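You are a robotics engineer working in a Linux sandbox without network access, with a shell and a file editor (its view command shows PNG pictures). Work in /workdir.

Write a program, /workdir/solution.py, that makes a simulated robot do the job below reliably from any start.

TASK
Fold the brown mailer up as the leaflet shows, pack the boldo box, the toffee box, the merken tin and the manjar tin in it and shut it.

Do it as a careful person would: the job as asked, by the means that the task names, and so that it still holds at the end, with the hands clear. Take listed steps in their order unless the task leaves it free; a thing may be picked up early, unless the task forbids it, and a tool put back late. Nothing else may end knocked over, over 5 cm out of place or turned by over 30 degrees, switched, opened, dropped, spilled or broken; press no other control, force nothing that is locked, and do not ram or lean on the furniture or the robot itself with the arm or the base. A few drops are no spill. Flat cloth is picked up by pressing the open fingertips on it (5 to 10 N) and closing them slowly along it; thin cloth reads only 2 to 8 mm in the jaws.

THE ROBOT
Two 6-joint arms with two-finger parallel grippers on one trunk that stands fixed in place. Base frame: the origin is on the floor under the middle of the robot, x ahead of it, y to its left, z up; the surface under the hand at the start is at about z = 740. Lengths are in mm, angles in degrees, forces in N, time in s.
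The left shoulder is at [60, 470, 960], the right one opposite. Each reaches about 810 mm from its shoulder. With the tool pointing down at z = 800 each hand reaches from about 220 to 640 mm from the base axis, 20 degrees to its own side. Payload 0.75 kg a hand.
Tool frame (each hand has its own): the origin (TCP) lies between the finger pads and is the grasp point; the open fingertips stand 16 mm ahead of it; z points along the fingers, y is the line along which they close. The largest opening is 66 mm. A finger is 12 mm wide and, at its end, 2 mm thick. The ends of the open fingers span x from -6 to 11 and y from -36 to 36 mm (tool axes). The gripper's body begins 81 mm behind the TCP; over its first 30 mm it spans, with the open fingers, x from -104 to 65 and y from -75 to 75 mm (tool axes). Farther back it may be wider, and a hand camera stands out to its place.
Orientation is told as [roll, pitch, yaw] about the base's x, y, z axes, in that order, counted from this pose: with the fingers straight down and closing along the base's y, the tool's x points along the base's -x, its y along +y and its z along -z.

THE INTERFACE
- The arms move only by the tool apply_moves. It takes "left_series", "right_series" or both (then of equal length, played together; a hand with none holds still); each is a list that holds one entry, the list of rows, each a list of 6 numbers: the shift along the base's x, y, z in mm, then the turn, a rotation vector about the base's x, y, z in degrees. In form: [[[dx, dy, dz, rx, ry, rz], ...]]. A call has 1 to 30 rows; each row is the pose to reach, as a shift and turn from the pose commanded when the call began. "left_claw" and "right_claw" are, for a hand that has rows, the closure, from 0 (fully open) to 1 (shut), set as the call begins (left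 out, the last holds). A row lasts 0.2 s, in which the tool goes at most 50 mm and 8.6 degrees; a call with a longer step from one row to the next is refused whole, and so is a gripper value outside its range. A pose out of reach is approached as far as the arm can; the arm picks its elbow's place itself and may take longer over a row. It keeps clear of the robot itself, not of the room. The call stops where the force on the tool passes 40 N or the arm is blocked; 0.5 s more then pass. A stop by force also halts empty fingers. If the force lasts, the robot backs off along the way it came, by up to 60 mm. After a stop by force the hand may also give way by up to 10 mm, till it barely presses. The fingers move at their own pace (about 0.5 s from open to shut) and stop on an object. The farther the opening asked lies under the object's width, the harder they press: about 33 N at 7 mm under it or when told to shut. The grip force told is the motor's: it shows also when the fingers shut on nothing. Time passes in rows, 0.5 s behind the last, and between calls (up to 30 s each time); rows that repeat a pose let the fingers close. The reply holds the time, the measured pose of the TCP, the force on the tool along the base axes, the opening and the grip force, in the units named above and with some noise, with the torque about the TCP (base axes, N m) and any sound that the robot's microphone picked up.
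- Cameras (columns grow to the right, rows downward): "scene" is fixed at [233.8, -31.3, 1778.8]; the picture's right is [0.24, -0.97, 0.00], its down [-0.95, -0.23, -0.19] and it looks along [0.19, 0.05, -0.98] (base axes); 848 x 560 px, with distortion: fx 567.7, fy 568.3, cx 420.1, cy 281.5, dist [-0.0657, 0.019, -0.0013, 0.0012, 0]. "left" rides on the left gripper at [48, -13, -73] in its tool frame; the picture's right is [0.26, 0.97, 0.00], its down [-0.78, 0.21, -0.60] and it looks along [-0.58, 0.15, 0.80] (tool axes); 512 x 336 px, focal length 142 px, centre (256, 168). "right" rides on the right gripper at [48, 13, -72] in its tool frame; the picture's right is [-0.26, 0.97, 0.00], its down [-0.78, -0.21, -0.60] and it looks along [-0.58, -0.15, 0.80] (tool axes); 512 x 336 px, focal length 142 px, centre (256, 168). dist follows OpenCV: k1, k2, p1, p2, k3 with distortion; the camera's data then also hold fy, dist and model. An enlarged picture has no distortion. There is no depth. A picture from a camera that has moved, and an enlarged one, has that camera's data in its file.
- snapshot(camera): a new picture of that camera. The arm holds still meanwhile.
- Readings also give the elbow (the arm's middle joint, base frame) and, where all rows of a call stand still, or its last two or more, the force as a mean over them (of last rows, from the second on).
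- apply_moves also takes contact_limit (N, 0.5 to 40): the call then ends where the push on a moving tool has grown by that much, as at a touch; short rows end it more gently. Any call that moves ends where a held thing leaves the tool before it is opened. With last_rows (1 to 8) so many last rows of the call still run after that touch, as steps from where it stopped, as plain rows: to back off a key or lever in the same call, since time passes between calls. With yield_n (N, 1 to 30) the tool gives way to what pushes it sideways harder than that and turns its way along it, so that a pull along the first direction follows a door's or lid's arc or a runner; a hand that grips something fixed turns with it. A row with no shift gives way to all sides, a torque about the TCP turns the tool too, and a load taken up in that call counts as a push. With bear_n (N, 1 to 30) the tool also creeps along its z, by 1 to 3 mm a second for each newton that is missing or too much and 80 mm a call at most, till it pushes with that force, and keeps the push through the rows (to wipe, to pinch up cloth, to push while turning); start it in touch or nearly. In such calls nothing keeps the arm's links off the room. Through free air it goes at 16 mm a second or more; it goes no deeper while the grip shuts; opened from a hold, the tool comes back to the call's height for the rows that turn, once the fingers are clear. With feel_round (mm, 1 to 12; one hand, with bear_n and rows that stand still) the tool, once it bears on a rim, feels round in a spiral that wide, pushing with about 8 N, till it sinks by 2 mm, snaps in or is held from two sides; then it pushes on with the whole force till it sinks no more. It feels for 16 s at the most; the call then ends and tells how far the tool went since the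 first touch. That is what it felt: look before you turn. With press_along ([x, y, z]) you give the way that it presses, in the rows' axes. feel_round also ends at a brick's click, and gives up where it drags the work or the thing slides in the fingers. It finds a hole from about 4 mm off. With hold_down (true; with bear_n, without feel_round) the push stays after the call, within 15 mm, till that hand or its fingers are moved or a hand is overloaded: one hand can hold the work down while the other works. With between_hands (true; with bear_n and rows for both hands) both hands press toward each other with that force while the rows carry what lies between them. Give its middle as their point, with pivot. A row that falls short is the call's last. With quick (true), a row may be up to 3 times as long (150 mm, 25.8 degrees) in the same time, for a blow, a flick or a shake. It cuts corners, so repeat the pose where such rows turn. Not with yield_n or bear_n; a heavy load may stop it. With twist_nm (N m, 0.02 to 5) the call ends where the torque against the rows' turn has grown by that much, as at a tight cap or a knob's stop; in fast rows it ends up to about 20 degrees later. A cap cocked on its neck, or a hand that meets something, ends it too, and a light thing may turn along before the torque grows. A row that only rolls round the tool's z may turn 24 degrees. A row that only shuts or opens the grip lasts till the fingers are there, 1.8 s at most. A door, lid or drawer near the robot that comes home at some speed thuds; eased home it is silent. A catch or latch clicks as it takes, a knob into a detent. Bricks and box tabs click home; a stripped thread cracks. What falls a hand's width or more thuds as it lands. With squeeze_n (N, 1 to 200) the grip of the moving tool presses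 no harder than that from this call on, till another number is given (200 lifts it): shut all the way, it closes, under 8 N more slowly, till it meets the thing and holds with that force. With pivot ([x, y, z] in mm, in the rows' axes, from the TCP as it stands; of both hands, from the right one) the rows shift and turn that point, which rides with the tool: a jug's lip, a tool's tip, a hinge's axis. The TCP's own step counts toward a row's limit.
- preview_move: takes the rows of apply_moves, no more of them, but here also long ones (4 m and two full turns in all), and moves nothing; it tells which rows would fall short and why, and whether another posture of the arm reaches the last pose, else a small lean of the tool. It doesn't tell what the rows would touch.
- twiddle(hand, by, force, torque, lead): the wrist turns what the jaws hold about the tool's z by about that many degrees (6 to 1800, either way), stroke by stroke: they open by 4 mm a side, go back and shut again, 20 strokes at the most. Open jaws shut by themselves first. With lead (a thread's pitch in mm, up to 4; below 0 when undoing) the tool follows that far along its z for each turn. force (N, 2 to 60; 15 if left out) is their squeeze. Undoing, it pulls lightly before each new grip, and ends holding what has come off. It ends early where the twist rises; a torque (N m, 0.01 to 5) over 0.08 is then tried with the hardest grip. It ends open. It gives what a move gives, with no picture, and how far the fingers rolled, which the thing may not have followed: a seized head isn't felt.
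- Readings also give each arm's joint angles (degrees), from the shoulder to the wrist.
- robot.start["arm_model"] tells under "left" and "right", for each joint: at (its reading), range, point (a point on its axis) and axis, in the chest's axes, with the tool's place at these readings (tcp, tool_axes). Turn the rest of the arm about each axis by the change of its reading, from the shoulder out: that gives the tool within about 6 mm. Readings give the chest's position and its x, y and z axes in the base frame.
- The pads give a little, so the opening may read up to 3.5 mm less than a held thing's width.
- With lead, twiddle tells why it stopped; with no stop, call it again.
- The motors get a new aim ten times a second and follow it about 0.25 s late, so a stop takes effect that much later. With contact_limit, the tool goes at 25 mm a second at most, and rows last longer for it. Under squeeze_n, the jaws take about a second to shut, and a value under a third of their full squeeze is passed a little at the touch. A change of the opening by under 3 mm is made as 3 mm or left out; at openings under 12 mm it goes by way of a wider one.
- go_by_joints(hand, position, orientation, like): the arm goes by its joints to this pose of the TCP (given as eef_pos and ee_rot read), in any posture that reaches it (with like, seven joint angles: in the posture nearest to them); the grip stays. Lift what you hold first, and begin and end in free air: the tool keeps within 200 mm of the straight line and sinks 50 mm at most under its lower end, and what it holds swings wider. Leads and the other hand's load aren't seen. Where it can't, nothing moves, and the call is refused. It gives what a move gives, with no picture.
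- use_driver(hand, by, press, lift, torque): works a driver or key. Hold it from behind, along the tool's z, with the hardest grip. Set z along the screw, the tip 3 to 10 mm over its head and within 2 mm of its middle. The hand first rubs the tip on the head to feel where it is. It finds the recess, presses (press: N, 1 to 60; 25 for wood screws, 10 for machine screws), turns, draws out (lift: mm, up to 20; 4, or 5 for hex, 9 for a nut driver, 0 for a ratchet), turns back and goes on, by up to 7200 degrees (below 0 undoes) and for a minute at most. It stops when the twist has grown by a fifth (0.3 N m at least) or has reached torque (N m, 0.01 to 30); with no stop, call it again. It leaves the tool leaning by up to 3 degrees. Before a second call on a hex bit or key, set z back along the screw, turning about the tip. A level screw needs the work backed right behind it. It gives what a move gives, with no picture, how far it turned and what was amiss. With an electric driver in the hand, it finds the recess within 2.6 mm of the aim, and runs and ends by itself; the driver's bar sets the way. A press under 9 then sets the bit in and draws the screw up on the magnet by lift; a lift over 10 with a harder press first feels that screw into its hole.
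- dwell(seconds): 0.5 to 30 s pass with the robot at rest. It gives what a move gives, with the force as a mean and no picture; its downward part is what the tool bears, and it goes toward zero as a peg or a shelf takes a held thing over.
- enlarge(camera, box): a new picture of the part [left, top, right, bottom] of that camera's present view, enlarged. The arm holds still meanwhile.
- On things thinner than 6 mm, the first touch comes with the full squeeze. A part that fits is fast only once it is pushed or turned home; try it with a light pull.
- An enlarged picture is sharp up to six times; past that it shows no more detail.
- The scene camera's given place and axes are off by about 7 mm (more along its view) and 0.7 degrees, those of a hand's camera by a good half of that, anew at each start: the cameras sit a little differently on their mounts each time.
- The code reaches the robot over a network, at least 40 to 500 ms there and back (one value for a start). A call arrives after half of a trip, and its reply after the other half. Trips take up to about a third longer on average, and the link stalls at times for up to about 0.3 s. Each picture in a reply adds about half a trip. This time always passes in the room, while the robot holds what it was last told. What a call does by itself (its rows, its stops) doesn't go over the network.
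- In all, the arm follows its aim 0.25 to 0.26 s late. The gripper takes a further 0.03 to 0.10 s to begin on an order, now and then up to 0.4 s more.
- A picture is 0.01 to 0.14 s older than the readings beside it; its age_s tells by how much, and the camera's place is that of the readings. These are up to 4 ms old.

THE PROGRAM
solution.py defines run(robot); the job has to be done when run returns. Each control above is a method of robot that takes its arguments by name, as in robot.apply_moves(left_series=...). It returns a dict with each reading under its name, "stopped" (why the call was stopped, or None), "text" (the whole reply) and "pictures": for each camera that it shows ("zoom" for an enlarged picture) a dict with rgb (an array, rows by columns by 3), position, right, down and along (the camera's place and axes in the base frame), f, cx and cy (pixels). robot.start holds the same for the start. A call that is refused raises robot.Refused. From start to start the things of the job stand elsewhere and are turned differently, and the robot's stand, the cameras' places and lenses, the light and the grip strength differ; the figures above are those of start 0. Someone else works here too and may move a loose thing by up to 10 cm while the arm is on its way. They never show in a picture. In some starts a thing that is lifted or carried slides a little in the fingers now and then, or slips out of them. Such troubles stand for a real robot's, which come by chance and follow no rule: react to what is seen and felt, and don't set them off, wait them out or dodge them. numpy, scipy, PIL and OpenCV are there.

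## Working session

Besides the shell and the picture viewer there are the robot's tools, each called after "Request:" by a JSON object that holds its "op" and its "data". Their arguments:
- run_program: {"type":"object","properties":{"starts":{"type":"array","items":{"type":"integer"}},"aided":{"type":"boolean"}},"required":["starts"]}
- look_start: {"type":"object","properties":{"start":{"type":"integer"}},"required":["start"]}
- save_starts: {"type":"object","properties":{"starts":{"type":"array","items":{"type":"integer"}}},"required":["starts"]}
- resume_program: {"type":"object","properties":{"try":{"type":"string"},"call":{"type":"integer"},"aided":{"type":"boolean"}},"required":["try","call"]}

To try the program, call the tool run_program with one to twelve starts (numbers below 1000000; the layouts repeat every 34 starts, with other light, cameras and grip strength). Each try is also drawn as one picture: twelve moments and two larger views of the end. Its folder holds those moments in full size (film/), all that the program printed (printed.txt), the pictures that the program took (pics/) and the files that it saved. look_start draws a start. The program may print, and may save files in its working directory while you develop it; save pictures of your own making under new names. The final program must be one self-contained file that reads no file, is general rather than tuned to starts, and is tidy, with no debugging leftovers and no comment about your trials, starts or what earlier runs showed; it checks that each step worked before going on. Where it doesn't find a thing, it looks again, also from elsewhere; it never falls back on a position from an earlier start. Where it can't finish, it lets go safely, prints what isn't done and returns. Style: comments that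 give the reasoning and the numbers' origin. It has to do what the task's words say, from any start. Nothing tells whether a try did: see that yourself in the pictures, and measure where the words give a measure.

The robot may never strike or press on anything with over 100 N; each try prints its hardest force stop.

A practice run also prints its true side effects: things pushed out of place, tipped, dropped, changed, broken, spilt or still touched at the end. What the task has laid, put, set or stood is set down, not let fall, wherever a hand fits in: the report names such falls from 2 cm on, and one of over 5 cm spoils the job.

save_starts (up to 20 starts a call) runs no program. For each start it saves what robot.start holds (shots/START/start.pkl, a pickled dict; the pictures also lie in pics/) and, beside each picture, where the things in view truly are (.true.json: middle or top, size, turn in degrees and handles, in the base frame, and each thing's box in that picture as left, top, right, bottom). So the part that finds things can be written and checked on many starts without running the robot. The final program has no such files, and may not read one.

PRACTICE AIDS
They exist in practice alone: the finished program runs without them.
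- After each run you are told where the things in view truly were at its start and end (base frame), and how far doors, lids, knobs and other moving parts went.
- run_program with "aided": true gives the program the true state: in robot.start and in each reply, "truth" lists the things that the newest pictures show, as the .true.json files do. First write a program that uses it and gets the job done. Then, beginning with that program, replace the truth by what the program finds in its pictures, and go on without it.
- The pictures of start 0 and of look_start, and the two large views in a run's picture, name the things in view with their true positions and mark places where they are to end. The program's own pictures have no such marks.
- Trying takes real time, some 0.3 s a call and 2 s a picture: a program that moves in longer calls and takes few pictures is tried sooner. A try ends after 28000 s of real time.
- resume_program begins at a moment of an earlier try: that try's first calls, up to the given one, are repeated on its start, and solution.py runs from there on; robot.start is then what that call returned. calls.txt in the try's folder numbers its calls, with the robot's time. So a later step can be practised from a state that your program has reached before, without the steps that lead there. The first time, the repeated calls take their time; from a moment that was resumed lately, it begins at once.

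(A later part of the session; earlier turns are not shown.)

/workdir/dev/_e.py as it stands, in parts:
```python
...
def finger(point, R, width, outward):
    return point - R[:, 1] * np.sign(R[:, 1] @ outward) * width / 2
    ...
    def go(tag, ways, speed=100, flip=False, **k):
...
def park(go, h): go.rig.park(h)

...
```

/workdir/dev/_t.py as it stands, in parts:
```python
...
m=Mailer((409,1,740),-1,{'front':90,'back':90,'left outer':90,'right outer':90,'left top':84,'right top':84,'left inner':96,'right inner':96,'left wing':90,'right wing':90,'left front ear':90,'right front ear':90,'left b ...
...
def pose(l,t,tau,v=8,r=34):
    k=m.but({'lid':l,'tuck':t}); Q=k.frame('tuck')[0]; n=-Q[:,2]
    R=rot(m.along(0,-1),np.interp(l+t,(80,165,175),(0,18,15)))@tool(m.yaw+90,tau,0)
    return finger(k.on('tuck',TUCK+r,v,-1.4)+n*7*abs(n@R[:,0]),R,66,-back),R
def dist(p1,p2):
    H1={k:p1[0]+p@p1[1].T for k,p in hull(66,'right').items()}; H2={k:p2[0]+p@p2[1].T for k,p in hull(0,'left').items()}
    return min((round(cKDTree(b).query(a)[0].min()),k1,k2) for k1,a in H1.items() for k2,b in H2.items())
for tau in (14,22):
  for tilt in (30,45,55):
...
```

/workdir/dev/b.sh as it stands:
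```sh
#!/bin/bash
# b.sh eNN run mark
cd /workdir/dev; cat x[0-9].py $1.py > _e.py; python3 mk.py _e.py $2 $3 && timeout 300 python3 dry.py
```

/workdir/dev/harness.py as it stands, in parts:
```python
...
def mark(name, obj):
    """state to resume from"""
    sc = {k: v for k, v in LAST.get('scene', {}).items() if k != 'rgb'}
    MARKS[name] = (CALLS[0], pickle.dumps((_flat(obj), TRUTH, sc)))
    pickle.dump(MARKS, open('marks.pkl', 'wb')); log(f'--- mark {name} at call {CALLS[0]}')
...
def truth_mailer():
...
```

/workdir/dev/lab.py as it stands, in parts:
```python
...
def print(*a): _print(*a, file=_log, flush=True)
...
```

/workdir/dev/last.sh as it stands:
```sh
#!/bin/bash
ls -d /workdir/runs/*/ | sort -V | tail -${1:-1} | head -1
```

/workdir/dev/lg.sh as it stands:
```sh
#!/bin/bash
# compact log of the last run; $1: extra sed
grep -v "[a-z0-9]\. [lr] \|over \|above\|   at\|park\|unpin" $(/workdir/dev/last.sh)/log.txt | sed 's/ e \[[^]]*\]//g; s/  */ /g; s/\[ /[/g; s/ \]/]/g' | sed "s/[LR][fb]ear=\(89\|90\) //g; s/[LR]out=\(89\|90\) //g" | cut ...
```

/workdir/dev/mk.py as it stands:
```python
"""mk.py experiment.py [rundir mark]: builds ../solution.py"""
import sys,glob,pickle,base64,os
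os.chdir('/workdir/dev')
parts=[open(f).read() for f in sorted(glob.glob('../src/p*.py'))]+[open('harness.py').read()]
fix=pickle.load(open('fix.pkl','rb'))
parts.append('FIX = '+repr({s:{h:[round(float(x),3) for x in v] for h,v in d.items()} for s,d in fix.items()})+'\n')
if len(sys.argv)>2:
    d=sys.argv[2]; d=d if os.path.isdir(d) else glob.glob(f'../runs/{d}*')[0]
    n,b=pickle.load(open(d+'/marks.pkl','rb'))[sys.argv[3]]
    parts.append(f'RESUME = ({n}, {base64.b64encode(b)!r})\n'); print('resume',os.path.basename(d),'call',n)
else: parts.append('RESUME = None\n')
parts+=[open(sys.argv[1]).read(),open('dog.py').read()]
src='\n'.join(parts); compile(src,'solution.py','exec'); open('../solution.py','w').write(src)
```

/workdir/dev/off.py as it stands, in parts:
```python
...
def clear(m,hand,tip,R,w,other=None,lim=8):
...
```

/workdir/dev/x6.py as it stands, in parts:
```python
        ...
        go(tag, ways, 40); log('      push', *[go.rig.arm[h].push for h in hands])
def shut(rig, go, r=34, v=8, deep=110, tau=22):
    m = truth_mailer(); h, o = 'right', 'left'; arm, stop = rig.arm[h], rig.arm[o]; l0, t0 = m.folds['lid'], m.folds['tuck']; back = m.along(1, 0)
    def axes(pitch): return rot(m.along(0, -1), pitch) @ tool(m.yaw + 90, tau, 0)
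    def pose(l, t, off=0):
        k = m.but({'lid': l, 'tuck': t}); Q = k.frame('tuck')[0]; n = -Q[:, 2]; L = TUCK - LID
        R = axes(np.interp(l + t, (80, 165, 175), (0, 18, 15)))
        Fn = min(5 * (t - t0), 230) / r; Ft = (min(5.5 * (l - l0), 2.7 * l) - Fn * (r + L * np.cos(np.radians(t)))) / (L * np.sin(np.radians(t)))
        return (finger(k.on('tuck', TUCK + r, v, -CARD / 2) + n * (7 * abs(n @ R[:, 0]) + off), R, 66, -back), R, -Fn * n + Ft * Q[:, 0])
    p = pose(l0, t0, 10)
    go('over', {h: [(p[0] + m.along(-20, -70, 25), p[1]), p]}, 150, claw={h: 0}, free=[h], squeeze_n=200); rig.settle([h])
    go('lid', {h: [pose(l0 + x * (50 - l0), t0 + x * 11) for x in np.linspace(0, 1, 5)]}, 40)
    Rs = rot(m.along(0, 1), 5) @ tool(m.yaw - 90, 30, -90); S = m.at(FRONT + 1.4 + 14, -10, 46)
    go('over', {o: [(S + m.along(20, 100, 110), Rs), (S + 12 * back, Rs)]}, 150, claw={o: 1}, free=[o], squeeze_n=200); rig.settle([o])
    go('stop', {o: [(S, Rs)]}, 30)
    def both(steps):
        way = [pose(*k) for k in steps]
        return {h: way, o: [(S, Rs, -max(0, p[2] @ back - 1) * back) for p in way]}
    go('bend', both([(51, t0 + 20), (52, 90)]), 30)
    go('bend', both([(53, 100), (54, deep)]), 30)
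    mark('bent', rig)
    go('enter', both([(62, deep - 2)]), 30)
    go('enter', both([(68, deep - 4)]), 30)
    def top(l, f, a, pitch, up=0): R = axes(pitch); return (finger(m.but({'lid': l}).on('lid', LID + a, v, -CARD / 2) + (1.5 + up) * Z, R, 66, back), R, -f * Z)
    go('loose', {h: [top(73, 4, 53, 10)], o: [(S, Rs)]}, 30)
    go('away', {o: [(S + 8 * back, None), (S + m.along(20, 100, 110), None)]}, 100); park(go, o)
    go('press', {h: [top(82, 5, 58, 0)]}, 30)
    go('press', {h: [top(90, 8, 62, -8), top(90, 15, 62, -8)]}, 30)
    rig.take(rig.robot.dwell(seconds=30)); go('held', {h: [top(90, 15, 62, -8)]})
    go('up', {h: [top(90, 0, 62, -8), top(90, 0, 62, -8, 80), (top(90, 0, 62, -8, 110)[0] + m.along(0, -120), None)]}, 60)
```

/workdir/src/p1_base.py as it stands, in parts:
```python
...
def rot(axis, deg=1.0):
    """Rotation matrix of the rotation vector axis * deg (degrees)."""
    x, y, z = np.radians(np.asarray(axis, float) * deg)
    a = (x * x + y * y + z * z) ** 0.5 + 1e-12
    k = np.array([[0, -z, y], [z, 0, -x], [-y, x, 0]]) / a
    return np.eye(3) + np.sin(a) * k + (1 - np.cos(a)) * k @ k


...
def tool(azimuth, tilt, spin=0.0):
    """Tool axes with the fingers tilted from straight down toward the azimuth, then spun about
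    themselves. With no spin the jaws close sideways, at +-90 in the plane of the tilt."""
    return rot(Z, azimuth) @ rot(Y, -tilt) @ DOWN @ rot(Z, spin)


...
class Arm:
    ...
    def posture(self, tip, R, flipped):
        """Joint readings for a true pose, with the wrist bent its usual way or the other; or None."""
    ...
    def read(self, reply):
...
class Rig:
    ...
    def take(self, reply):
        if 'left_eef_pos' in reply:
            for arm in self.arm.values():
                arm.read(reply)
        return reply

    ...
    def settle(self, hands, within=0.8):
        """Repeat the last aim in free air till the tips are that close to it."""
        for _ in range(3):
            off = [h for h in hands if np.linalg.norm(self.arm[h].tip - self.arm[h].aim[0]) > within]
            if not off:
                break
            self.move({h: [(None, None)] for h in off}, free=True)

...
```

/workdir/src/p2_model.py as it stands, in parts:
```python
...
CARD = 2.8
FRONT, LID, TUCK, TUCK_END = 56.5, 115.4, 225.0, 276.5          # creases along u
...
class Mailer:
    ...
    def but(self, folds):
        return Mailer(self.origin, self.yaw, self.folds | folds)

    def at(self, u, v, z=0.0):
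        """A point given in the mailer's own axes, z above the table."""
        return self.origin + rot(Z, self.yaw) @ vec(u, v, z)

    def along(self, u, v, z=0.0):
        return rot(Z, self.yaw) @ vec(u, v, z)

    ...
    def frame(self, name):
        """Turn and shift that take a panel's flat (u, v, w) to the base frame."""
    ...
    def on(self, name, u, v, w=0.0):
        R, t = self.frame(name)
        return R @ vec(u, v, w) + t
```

```bash
cd /workdir/dev; python3 - <<'E'
s=open('_t.py').read(); s=s[:s.index('for tau in')]
s+='''
for tilt in (25,35,45):
  for lead in (5,15):
    for az in (-90,-98):
      for vs,zs in ((25,48),(40,48)):
        Rs=rot(m.along(0,1),lead)@tool(m.yaw+az,tilt,-90)
        for du in np.arange(30,0,-1.):
            S=m.at(FRONT+1.4+du,vs,zs); c=clear(m.but({'lid':50,'tuck':70}),'left',S,Rs,0,lim=0.5)
            if c: break
        d=min(dist(pose(l,t,22),(S,Rs)) for l,t in ((50,71),(54,110),(68,106)))
        q=A['left'].posture(S,Rs,False)
        print(tilt,lead,az,vs,zs,du,d,None if q is None else np.round(q).astype(int),c)
'''
open('_t.py','w').write(s)
E
timeout 200 python3 _t.py | cut -c1-170
```

```text
25 5 -90 25 48 12.0 (23, 'fing-', 'cube') [39 56 52 26 61 28] fing+/back 0, fing+/lid 0
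25 5 -90 40 48 12.0 (31, 'rail', 'rail') [38 53 57 27 60 26] fing+/back 0, fing+/lid 0
25 5 -98 25 48 10.0 (24, 'fing-', 'rail') [38 58 47 27 67 21] fing+/back 0, fing+/lid 0, fing-/back 0, fing-/lid 0
25 5 -98 40 48 10.0 (27, 'fing-', 'rail') [37 56 52 28 65 19] fing+/back 0, fing+/lid 0, fing-/back 0, fing-/lid 0
25 15 -90 25 48 9.0 (24, 'fing-', 'cube') [37 64 37 30 76 33] fing+/back -0, fing+/lid -0
25 15 -90 40 48 9.0 (39, 'fing-', 'cube') [36 61 43 30 74 30] fing+/back -0, fing+/lid -0
25 15 -98 25 48 8.0 (33, 'fing-', 'cube') None fing+/back 0, fing+/lid 0
25 15 -98 40 48 8.0 (44, 'fing-', 'rail') [35 65 36 31 80 24] fing+/back 0, fing+/lid 0
35 5 -90 25 48 13.0 (34, 'fing-', 'rail') [36 53 62 40 53 15] fing+/back -0, fing+/lid -0
35 5 -90 40 48 13.0 (37, 'fing-', 'rail') [35 51 66 41 53 13] fing+/back -0, fing+/lid -0
35 5 -98 25 48 11.0 (31, 'fing-', 'rail') [35 56 56 40 60 10] fing+/back 0
35 5 -98 40 48 11.0 (35, 'fing-', 'rail') [34 54 60 40 60  7] fing+/back 0
35 15 -90 25 48 11.0 (39, 'fing-', 'cube') [35 59 51 41 66 22] fing+/back -0, fing+/lid -0
35 15 -90 40 48 11.0 (52, 'fing-', 'fing-') [33 57 55 41 65 20] fing+/back -0, fing+/lid -0
35 15 -98 25 48 9.0 (45, 'fing-', 'fing-') [34 63 43 42 73 17] fing+/back 0, fing+/lid 0
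35 15 -98 40 48 9.0 (52, 'fing-', 'rail') [33 61 48 42 72 14] fing+/back 0, fing+/lid 0
45 5 -90 25 48 18.0 (44, 'fing-', 'rail') [33 53 67 55 50  0] fing+/back 0, fing+/lid 0
45 5 -90 40 48 18.0 (52, 'fing-', 'rail') [32 51 71 56 50 -2] fing+/back 0, fing+/lid 0
45 5 -98 25 48 13.0 (42, 'fing-', 'rail') [33 56 61 53 58 -3] fing+/back -0, fing+/lid -0
45 5 -98 40 48 13.0 (52, 'fing-', 'rail') [31 54 65 54 58 -5] fing+/back -0, fing+/lid -0
45 15 -90 25 48 14.0 (51, 'fing-', 'fing-') [32 57 59 54 60 10] fing+/back 0, fing+/lid 0
45 15 -90 40 48 14.0 (60, 'fing-', 'fing-') [31 56 63 55 60  7] fing+/back 0, fing+/lid 0
45 15 -98 25 48 10.0 (52, 'fing-', 'fing-') [32 61 52 53 68  6] fing+/back -0, fing+/lid -0
45 15 -98 40 48 10.0 (60, 'fing-', 'fing-') [30 60 56 54 68  4] fing+/back -0, fing+/lid -0
```

```bash
cd /workdir/dev; sed -i 's/Rs = rot(m.along(0, 1), 5) @ tool(m.yaw - 90, 30, -90); S = m.at(FRONT + 1.4 + 14, -10, 46)/Rs = rot(m.along(0, 1), 13) @ tool(m.yaw - 90, 35, -90); S = m.at(FRONT + 1.4 + 11, 20, 48)/' x6.py; WATCH=back,outer,top,front ./b.sh e35 081 tuck
```

```text
resume 081_start23 call 551
[589] up l [-125.9  251.7  250.9] e [0. 0. 0.] F [0 0 0] w0 | [409.   1.] -1.0 0 f=90 b=91 lid=23 tuck=51 Lfear=90 Lbear=90 Lout=90 Ltop=84 Lin=95 Lwi

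['up', 'up', 'up']
560 over l {'fing+/back': 6}
561 stop l {'fing+/back': 0, 'fing-/back': 3}
563 bend l {'fing+/back': 0, 'fing-/back': 3}
565 bend l {'fing+/back': 0, 'fing-/back': 3}
567 enter l {'fing+/back': 0, 'fing-/back': 3}
569 enter l {'fing+/back': 0, 'fing-/back': 3}
571 loose l {'fing+/back': 0, 'fing-/back': 3}
```

Request:
{"op": "resume_program", "data": {"try": "081_start23", "call": 551, "aided": true}}

```text
start 23: the program ran to its end; ended at 1374 s after 44 calls; force stops 0; side effects: none; picture: runs/087_start23/film.png
truly, at the start (base frame, mm): brown mailer middle [358.0, -11.0, 741.0], turned -96.0 degrees; boldo box middle [606.0, 305.0, 755.0], turned 84.0 degrees; brown mailer inside top [362.0, -12.0, 743.0], turned -96.0 degrees; toffee box middle [384.0, 352.0, 751.0], turned 166.0 degrees; merken tin middle [440.0, -312.0, 755.0], turned -35.0 degrees; manjar tin middle [524.0, -247.0, 755.0], turned -176.0 degrees; brown mailer left inner wall middle [379.0, 186.0, 741.0], turned to 0.0 degrees (shut 90.0, open 0.0); brown mailer right outer wall middle [343.0, -143.0, 741.0], turned to -0.0 degrees (shut 90.0, open 0.0); brown mailer left wall top middle [376.0, 154.0, 741.0], turned to 0.0 degrees (shut 90.0, open 0.0); brown mailer right wall top middle [340.0, -176.0, 741.0], turned to 0.0 degrees (shut 90.0, open 0.0); brown mailer right front ear middle [260.0, -126.0, 741.0], turned to -0.0 degrees (shut 90.0, open 0.0); brown mailer left outer wall middle [372.0, 121.0, 741.0], turned to -0.0 degrees (shut 90.0, open 0.0); brown mailer right inner wall middle [336.0, -208.0, 741.0], turned to 0.0 degrees (shut 90.0, open 0.0); brown mailer right back ear middle [428.0, -145.0, 741.0], turned to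 0.0 degrees (shut 90.0, open 0.0); brown mailer left front ear middle [287.0, 122.0, 741.0], turned to -0.0 degrees (shut 90.0, open 0.0); brown mailer left back ear middle [455.0, 104.0, 741.0], turned to 0.0 degrees (shut 90.0, open 0.0)
truly, at the end (base frame, mm): brown mailer middle [350.0, -3.0, 741.0], turned -85.0 degrees; boldo box middle [345.0, 49.0, 758.0], turned 6.0 degrees; brown mailer inside top [354.0, -3.0, 743.0], turned -85.0 degrees; toffee box middle [337.0, 3.0, 754.0], turned 12.0 degrees; merken tin middle [330.0, -58.0, 758.0], turned -3.0 degrees; manjar tin middle [382.0, -43.0, 758.0], turned 157.0 degrees; brown mailer left lid wing middle [361.0, 91.0, 847.0], turned to 87.5 degrees (shut 90.0, open 0.0); brown mailer right lid wing middle [378.0, -93.0, 847.0], turned to 90.6 degrees (shut 90.0, open 0.0); brown mailer left wall top middle [341.0, 97.0, 801.0], turned to 84.6 degrees (shut 90.0, open 0.0); brown mailer right wall top middle [360.0, -103.0, 801.0], turned to 81.3 degrees (shut 90.0, open 0.0); brown mailer tuck flap middle [349.0, -3.0, 913.0], turned to 53.8 degrees (shut 90.0, open 0.0); brown mailer left outer wall middle [341.0, 100.0, 771.0], turned to 89.5 degrees (shut 90.0, open 0.0); brown mailer right front ear middle [328.0, -106.0, 770.0], turned to 89.5 degrees (shut 90.0, open 0.0); brown mailer left front ear middle [310.0, 94.0, 770.0], turned to 89.5 degrees (shut 90.0, open 0.0); brown mailer right outer wall middle [360.0, -106.0, 771.0], turned to 89.6 degrees (shut 90.0, open 0.0); brown mailer left inner wall middle [341.0, 93.0, 772.0], turned to 94.7 degrees (shut 90.0, open 0.0)
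truly, parts that move: brown mailer left inner wall turns from 90 (shut) to 0 (open) degrees: 0 at the start, 0 to 94.9 on the way, 94.7 at the end; brown mailer right outer wall turns from 90 (shut) to 0 (open) degrees: -0 at the start, -0 to 89.6 on the way, 89.6 at the end; brown mailer left wall top turns from 90 (shut) to 0 (open) degrees: 0 at the start, 0 to 84.6 on the way, 84.6 at the end; brown mailer right wall top turns from 90 (shut) to 0 (open) degrees: 0 at the start, 0 to 81.3 on the way, 81.3 at the end; brown mailer right front ear turns from 90 (shut) to 0 (open) degrees: -0 at the start, -0 to 89.5 on the way, 89.5 at the end; brown mailer left outer wall turns from 90 (shut) to 0 (open) degrees: -0 at the start, -0 to 89.6 on the way, 89.5 at the end; brown mailer right inner wall turns from 90 (shut) to 0 (open) degrees: 0 at the start, 0 to 98.2 on the way, 97.9 at the end; brown mailer right back ear turns from 90 (shut) to 0 (open) degrees: 0 at the start, 0 to 0 on the way, 0 at the end
```

```bash
cd /workdir; dev/lg.sh; cat dev/mont.py; ls $(dev/last.sh)/pics | tail -30
```

```text
[560] lid r [-27.3 5.6 126.1] F [12 14 -2] w66 | [407. 0.] -1.0 0 f=90 b=91 lid=46 tuck=68 Ltop=84 Lin=95 Lwing=88 Rtop=81 Rin=98 Rwing=91
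[568] stop l [67.7 21.1 46.6] F [21 -15 -7] w0 | [407. 0.] -1.0 0 f=90 b=91 lid=44 tuck=68 Ltop=84 Lin=95 Lwing=88 Rtop=81 Rin=98 Rwing=91
[570] bend r [-14.5 4.6 115.9] F [0 3 6] w66 l [64.4 21.1 44.6] F [4 -1 4] w0 | [407. 0.] -1.0 0 f=90 b=91 lid=44 tuck=102 Ltop=84 Lin=95 Lwing=88 Rtop=81 Rin=98 Rwing=91
[572] bend r [-7. 4.3 100.8] F [-1 2 6] w66 l [63.8 21.2 43.8] F [-8 9 4] w0 | [407. 0.] -1.0 0 f=90 b=91 lid=50 tuck=122 Ltop=84 Lin=95 Lwing=88 Rtop=81 Rin=98 Rwing=91
--- mark bent at call 572
[574] enter r [2.1 1.2 88.2] F [1 2 7] w66 l [64.2 16.5 43.6] F [-5 5 3] w0 | [402. -2.] 1.0 0 f=90 b=91 lid=30 tuck=91 Ltop=84 Lin=95 Lwing=88 Rtop=81 Rin=98 Rwing=91
[576] enter r [6.6 1.3 83.2] F [-8 -8 10] w66 l [64.2 16.4 42.3] F [-12 9 3] w0 | [400. -3.] 2.0 0 f=90 b=91 lid=30 tuck=97 Ltop=84 Lin=95 Lwing=88 Rtop=81 Rin=98 Rwing=91
[578] loose r [8.5 0.8 84.1] F [-3 -10 11] w66 l [85.8 13.9 47.8] F [2 -3 -7] w0 | [392. 1.] 4.0 0 f=90 b=91 lid=26 tuck=100 Ltop=84 Lin=95 Lwing=88 Rtop=81 Rin=98 Rwing=91
[579] away l [115.3 112.2 154.9] F [19 -8 -3] w0 | [392. 1.] 4.0 0 f=90 b=91 lid=26 tuck=100 Ltop=84 Lin=95 Lwing=88 Rtop=81 Rin=98 Rwing=91
[582] press r [12.6 2.4 90.6] F [-1 -9 15] w66 | [389. 0.] 5.0 0 f=90 b=91 lid=18 tuck=102 Ltop=84 Lin=95 Lwing=88 Rtop=81 Rin=98 Rwing=91
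[584] press r [17. 2.2 91.] F [0 -4 29] w66 | [374. -1.] 10.0 0 f=90 b=91 lid=13 tuck=111 Ltop=84 Lin=95 Lwing=88 Rtop=81 Rin=98 Rwing=91
[587] held r [17.5 2.4 91.] F [2 -1 29] w66 | [373. -1.] 10.0 0 f=90 b=91 lid=13 tuck=111 Ltop=85 Lin=95 Lwing=88 Rtop=81 Rin=98 Rwing=91
[588] up r [4.7 -109.6 175.9] F [12 10 -2] w66 | [350. -3.] 5.0 0 f=90 b=91 lid=19 tuck=54 Ltop=85 Lin=95 Lwing=88 Rtop=81 Rin=98 Rwing=91
[590] up l [-38.5 263. 248.8] F [2 -1 -1] w0 | [350. -3.] 5.0 0 f=90 b=91 lid=19 tuck=54 Ltop=85 Lin=95 Lwing=88 Rtop=81 Rin=98 Rwing=91
--- mark shut at call 591
[595] up l [-38.3 262.9 249.4] F [0 0 1] w0 | [350. -3.] 5.0 0 f=90 b=91 lid=19 tuck=54 Ltop=85 Lin=95 Lwing=88 Rtop=81 Rin=98 Rwing=91
"""montage of a run's pictures: mont.py rundir pattern cols width [first last]"""
import sys,glob,cv2,numpy as np,os
d,pat,cols,w=sys.argv[1],sys.argv[2],int(sys.argv[3]),int(sys.argv[4])
fs=sorted(f for p in pat.split(',') for f in glob.glob(f'{d}/{p}.png'))
if len(sys.argv)>5: fs=fs[int(sys.argv[5]):int(sys.argv[6]) if len(sys.argv)>6 else None]
h=w*2//3; ims=[]
for f in fs:
    im=cv2.imread(f); k=min(w/im.shape[1],h/im.shape[0]); im=cv2.resize(im,None,fx=k,fy=k,interpolation=cv2.INTER_AREA if k<1 else cv2.INTER_CUBIC)
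    im=(255*(im/255.)**0.8).astype(np.uint8)
    o=np.zeros((h,w,3),np.uint8); o[:im.shape[0],:im.shape[1]]=im[:h,:w]
    cv2.putText(o,os.path.basename(f)[:-4],(3,14),0,0.5,(0,255,255),1); ims.append(o)
while len(ims)%cols: ims.append(ims[0]*0)
cv2.imwrite('/workdir/tmp/v.png',np.vstack([np.hstack(ims[i:i+cols]) for i in range(0,len(ims),cols)]))
619_scene.json
619_scene.png
620_scene.json
620_scene.png
628_scene.json
628_scene.png
636_scene.json
636_scene.png
638_scene.json
638_scene.png
640_scene.json
640_scene.png
642_scene.json
642_scene.png
644_scene.json
644_scene.png
646_scene.json
646_scene.png
650_scene.json
650_scene.png
652_scene.json
652_scene.png
655_scene.json
655_scene.png
659_scene.json
659_scene.png
660_zoom.json
660_zoom.png
662_scene.json
662_scene.png
```

```bash
cd /workdir/dev; python3 - <<'E'
s=open('x6.py').read(); s=s[:s.index('def shut(')]
s+='''def shut(rig, go, r=30, v=8, deep=114, tau=22, W=52):
    m = truth_mailer(); h, o = 'right', 'left'; arm, stop = rig.arm[h], rig.arm[o]; l0, t0 = m.folds['lid'], m.folds['tuck']; back = m.along(1, 0)
    def axes(pitch): return rot(m.along(0, -1), pitch) @ tool(m.yaw + 90, tau, 0)
    def pose(l, t, off=0, pitch=None):
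        k = m.but({'lid': l, 'tuck': t}); Q = k.frame('tuck')[0]; n = -Q[:, 2]; L = TUCK - LID; up = -k.frame('lid')[0][:, 2]
        A = k.on('tuck', TUCK + r, v, -CARD / 2) + off * n
        if pitch is None:
            gap = (k.on('lid', TUCK, v, -CARD / 2 - 2.5) - A) @ up
            pitch = l - 90 + np.degrees(np.arcsin(gap / W))
        R = axes(pitch)
        Fn = min(5 * (t - t0), 230) / r; Fl = max(0, min(5.5 * (l - l0), 2.7 * l) - Fn * (r + L * np.cos(np.radians(t)))) / 58
        return (finger(A + n * 7 * abs(n @ R[:, 0]), R, W, -back), R, -Fn * n - Fl * up)
    p = pose(l0, t0, 10, 0)
    go('over', {h: [(p[0] + m.along(-20, -70, 25), p[1]), p]}, 150, claw={h: 1 - W / 66}, free=[h], squeeze_n=200); rig.settle([h])
    go('lid', {h: [pose(l0 + x * (46 - l0), t0 + x * 15, 0, 0) for x in np.linspace(0, 1, 5)]}, 40)
    Rs = rot(m.along(0, 1), 13) @ tool(m.yaw - 90, 35, -90); S = m.at(FRONT + 1.4 + 11, 20, 48)
    go('over', {o: [(S + m.along(20, 100, 110), Rs), (S + 12 * back, Rs)]}, 150, claw={o: 1}, free=[o], squeeze_n=200); rig.settle([o])
    go('stop', {o: [(S, Rs)]}, 30)
    def both(steps):
        way = [pose(*k) for k in steps]
        return {h: way, o: [(S, Rs, -max(0, p[2] @ back - 1.5) * back) for p in way]}
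    go('bend', both([(46, t0 + 22, 0, -4), (46, 90, 0, -8)]), 30)
    go('bend', both([(47, 100), (50, deep)]), 30)
    mark('bent', rig)
    go('enter', both([(56, deep), (61, deep)]), 30)
    go('enter', both([(69, deep - 7)]), 30)
    def top(l, f, a, pitch, up=0): R = axes(pitch); return (finger(m.but({'lid': l}).on('lid', LID + a, v, -CARD / 2) + (2.5 + up) * Z, R, 66, back), R, -f * Z)
    go('loose', {h: [top(73, 4, 58, 8)], o: [(S, Rs)]}, 30, claw={h: 0})
    go('away', {o: [(S + 8 * back, None), (S + m.along(20, 100, 110), None)]}, 100); park(go, o)
    go('press', {h: [top(82, 5, 62, 0)]}, 30)
    go('press', {h: [top(90, 8, 66, -8), top(90, 15, 66, -8)]}, 30)
    mark('down', rig)
    rig.take(rig.robot.dwell(seconds=30)); go('held', {h: [top(90, 15, 66, -8)]})
    go('up', {h: [top(90, 0, 66, -8), top(90, 0, 66, -8, 80), (top(90, 0, 66, -8, 110)[0] + m.along(0, -120), None)]}, 60)
'''
open('x6.py','w').write(s)
E
WATCH=back,outer,top,front,lid ./b.sh e35 081 tuck
```

```text
resume 081_start23 call 551
[589] up l [-125.9  251.7  250.9] e [0. 0. 0.] F [0 0 0] w0 | [409.   1.] -1.0 0 f=90 b=91 lid=23 tuck=51 Lfear=90 Lbear=90 Lout=90 Ltop=84 Lin=95 Lwi

['up', 'up', 'up']
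556 lid r {'fing-/lid': -13}
560 over l {'fing+/back': 6, 'fing+/lid': 6}
561 stop l {'fing+/back': 0, 'fing+/lid': 0, 'fing-/back': 3, 'fing-/lid': 3, 'cube/lid': -4}
563 bend l {'fing+/back': 0, 'fing+/lid': 0, 'fing-/back': 3, 'fing-/lid': 3, 'cube/lid': -4}
563 bend r {'fing-/lid': -30, 'hands': 21}
565 bend l {'fing+/back': 0, 'fing+/lid': 0, 'fing-/back': 3, 'fing-/lid': 3, 'cube/lid': -4, 'hands': 21}
565 bend r {'fing-/lid': -27, 'hands': 19}
567 enter l {'fing+/back': 0, 'fing+/lid': 0, 'fing-/back': 3, 'fing-/lid': 3, 'cube/lid': -4, 'hands': 19}
567 enter r {'fing-/lid': -21, 'rail/lid': 4}
569 enter l {'fing+/back': 0, 'fing+/lid': 0, 'fing-/back': 3, 'fing-/lid': 3, 'cube/lid': -4}
569 enter r {'fing-/lid': -5, 'rail/lid': 3}
571 loose l {'fing+/back': 0, 'fing+/lid': 0, 'fing-/back': 3, 'fing-/lid': 3, 'cube/lid': -4}
571 loose r {'fing-/lid': 2, 'rail/lid': -9}
575 press r {'fing-/lid': -9, 'rail/lid': -21}
577 press r {'fing-/lid': -10, 'rail/lid': -36}
580 held r {'fing-/lid': -10, 'rail/lid': -36}
582 up r {'fing-/lid': -15, 'rail/lid': -36}
```

```bash
cd /workdir/dev; sed -i 's/S = m.at(FRONT + 1.4 + 11, 20, 48)/S = m.at(FRONT + 1.4 + 11, 30, 48)/' x6.py; WATCH=back,outer,top,front ./b.sh e35 081 tuck | tail -8
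```

```text
['up', 'up', 'up']
560 over l {'fing+/back': 6}
561 stop l {'fing+/back': 0, 'fing-/back': 3}
563 bend l {'fing+/back': 0, 'fing-/back': 3}
565 bend l {'fing+/back': 0, 'fing-/back': 3}
567 enter l {'fing+/back': 0, 'fing-/back': 3}
569 enter l {'fing+/back': 0, 'fing-/back': 3}
571 loose l {'fing+/back': 0, 'fing-/back': 3}
```

Request:
{"op": "resume_program", "data": {"try": "081_start23", "call": 551, "aided": true}}

```text
start 23: the program ran to its end; ended at 1374 s after 44 calls; force stops 0; side effects: none; picture: runs/088_start23/film.png
truly, at the start (base frame, mm): brown mailer middle [358.0, -11.0, 741.0], turned -96.0 degrees; boldo box middle [606.0, 305.0, 755.0], turned 84.0 degrees; brown mailer inside top [362.0, -12.0, 743.0], turned -96.0 degrees; toffee box middle [384.0, 352.0, 751.0], turned 166.0 degrees; merken tin middle [440.0, -312.0, 755.0], turned -35.0 degrees; manjar tin middle [524.0, -247.0, 755.0], turned -176.0 degrees; brown mailer left inner wall middle [379.0, 186.0, 741.0], turned to 0.0 degrees (shut 90.0, open 0.0); brown mailer right outer wall middle [343.0, -143.0, 741.0], turned to -0.0 degrees (shut 90.0, open 0.0); brown mailer left wall top middle [376.0, 154.0, 741.0], turned to 0.0 degrees (shut 90.0, open 0.0); brown mailer right wall top middle [340.0, -176.0, 741.0], turned to 0.0 degrees (shut 90.0, open 0.0); brown mailer right front ear middle [260.0, -126.0, 741.0], turned to -0.0 degrees (shut 90.0, open 0.0); brown mailer left outer wall middle [372.0, 121.0, 741.0], turned to -0.0 degrees (shut 90.0, open 0.0); brown mailer right inner wall middle [336.0, -208.0, 741.0], turned to 0.0 degrees (shut 90.0, open 0.0); brown mailer right back ear middle [428.0, -145.0, 741.0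], turned to 0.0 degrees (shut 90.0, open 0.0); brown mailer left front ear middle [287.0, 122.0, 741.0], turned to -0.0 degrees (shut 90.0, open 0.0); brown mailer left back ear middle [455.0, 104.0, 741.0], turned to 0.0 degrees (shut 90.0, open 0.0)
truly, at the end (base frame, mm): brown mailer middle [395.0, 1.0, 741.0], turned -87.0 degrees; brown mailer left wall top middle [390.0, 101.0, 801.0], turned to 84.6 degrees (shut 90.0, open 0.0); brown mailer right wall top middle [401.0, -99.0, 801.0], turned to 81.3 degrees (shut 90.0, open 0.0); brown mailer left front ear middle [358.0, 99.0, 770.0], turned to 89.5 degrees (shut 90.0, open 0.0); brown mailer right front ear middle [369.0, -101.0, 770.0], turned to 89.5 degrees (shut 90.0, open 0.0); brown mailer left outer wall middle [390.0, 104.0, 771.0], turned to 89.6 degrees (shut 90.0, open 0.0); brown mailer left lid wing middle [391.0, 93.0, 777.0], turned to 89.0 degrees (shut 90.0, open 0.0); brown mailer right outer wall middle [401.0, -102.0, 771.0], turned to 89.6 degrees (shut 90.0, open 0.0); brown mailer left inner wall middle [390.0, 97.0, 772.0], turned to 94.7 degrees (shut 90.0, open 0.0); brown mailer right inner wall middle [400.0, -95.0, 773.0], turned to 98.0 degrees (shut 90.0, open 0.0); brown mailer right lid wing middle [401.0, -91.0, 776.0], turned to 90.6 degrees (shut 90.0, open 0.0); brown mailer lid middle [396.0, 1.0, 798.0], turned to 91.1 degrees (shut 90.0, open 0.0); brown mailer front wall middle [338.0, -2.0, 771.0], turned to 89.1 degrees (shut 90.0, open 0.0); brown mailer tuck flap middle [341.0, -2.0, 770.0], turned to 88.5 degrees (shut 90.0, open 0.0); brown mailer back wall middle [451.0, 4.0, 771.0], turned to 91.3 degrees (shut 90.0, open 0.0)
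truly, parts that move: brown mailer left inner wall turns from 90 (shut) to 0 (open) degrees: 0 at the start, 0 to 94.9 on the way, 94.7 at the end; brown mailer right outer wall turns from 90 (shut) to 0 (open) degrees: -0 at the start, -0 to 89.6 on the way, 89.6 at the end; brown mailer left wall top turns from 90 (shut) to 0 (open) degrees: 0 at the start, 0 to 84.6 on the way, 84.6 at the end; brown mailer right wall top turns from 90 (shut) to 0 (open) degrees: 0 at the start, 0 to 81.3 on the way, 81.3 at the end; brown mailer right front ear turns from 90 (shut) to 0 (open) degrees: -0 at the start, -0 to 89.5 on the way, 89.5 at the end; brown mailer left outer wall turns from 90 (shut) to 0 (open) degrees: -0 at the start, -0 to 89.6 on the way, 89.6 at the end; brown mailer right inner wall turns from 90 (shut) to 0 (open) degrees: 0 at the start, 0 to 98.2 on the way, 98 at the end; brown mailer right back ear turns from 90 (shut) to 0 (open) degrees: 0 at the start, 0 to 0 on the way, 0 at the end
```

```bash
cd /workdir; dev/lg.sh; python3 dev/mont.py $(dev/last.sh) 'pics/*_scene,pics/*zoom' 4 480 -14
```

```text
[560] lid r [-24.2 4.5 129.9] F [13 15 0] w52 | [407. 0.] -1.0 0 f=90 b=91 lid=43 tuck=69 Ltop=84 Lin=95 Lwing=88 Rtop=81 Rin=98 Rwing=91
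[568] stop l [66.4 30.9 47.4] F [20 -14 -7] w0 | [407. 0.] -1.0 0 f=90 b=91 lid=41 tuck=69 Ltop=84 Lin=95 Lwing=88 Rtop=81 Rin=98 Rwing=91
[570] bend r [-16.5 5.8 114.9] F [-13 -11 4] w52 l [64.3 30.5 47.1] F [0 1 2] w0 | [407. 0.] -1.0 0 f=90 b=91 lid=44 tuck=95 Ltop=84 Lin=95 Lwing=88 Rtop=81 Rin=98 Rwing=91
[572] bend r [-11. 5.5 99.6] F [-12 -10 5] w52 l [64.7 28.5 46.8] F [-3 4 2] w0 | [409. -1.] 1.0 0 f=90 b=91 lid=50 tuck=119 Ltop=84 Lin=95 Lwing=88 Rtop=81 Rin=98 Rwing=91
--- mark bent at call 572
[574] enter r [-14.1 3.6 90.1] F [8 13 0] w52 l [64.1 28.9 46.8] F [-12 9 5] w0 | [409. -1.] 1.0 0 f=90 b=91 lid=54 tuck=121 Ltop=84 Lin=95 Lwing=88 Rtop=81 Rin=98 Rwing=91
[576] enter r [-17.5 3.9 80.] F [8 12 -1] w52 l [63.6 29.4 44.4] F [-1 3 3] w0 | [409. -2.] 2.0 0 f=90 b=91 lid=62 tuck=122 Ltop=84 Lin=95 Lwing=88 Rtop=81 Rin=98 Rwing=91
[578] loose r [-22.3 3. 79.3] F [-7 -13 6] w66 l [69.8 26.9 48.9] F [2 -2 -8] w0 | [408. -1.] 3.0 0 f=89 b=91 lid=66 tuck=104 Ltop=84 Lin=95 Lwing=88 Rtop=81 Rin=98 Rwing=91
[579] away l [95.9 127.7 155.3] F [14 -6 -3] w0 | [408. -1.] 3.0 0 f=89 b=91 lid=66 tuck=104 Ltop=84 Lin=95 Lwing=88 Rtop=81 Rin=98 Rwing=91
[582] press r [-26.6 3.1 71.9] F [-7 -10 4] w66 | [401.5 3.] 3.1 0 f=89 b=91 lid=79 tuck=98 Ltop=84 Lin=95 Lwing=89 Rtop=81 Rin=98 Rwing=91
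[584] press r [-27.3 2.4 66.6] F [0 -1 12] w66 | [395.5 1.] 3.1 0 f=89 b=91 lid=91 tuck=88 Ltop=84 Lin=95 Lwing=89 Rtop=81 Rin=98 Rwing=91
--- mark down at call 584
[587] held r [-27. 2.2 66.7] F [0 0 13] w66 | [395.1 1.] 3.1 0 f=89 b=91 lid=91 tuck=88 Ltop=85 Lin=95 Lwing=89 Rtop=81 Rin=98 Rwing=91
[588] up r [-40.7 -112.7 178.] F [10 10 -3] w66 | [395.1 1.] 3.1 0 f=89 b=91 lid=91 tuck=88 Ltop=85 Lin=95 Lwing=89 Rtop=81 Rin=98 Rwing=91
[590] up l [-93.3 259.2 250.3] F [1 0 -1] w0 | [395.1 1.] 3.1 0 f=89 b=91 lid=91 tuck=88 Ltop=85 Lin=95 Lwing=89 Rtop=81 Rin=98 Rwing=91
--- mark shut at call 591
[595] up l [-93.8 259. 250.9] F [0 0 1] w0 | [395. 1.] 3.0 0 f=89 b=91 lid=91 tuck=88 Ltop=85 Lin=95 Lwing=89 Rtop=81 Rin=98 Rwing=91
```

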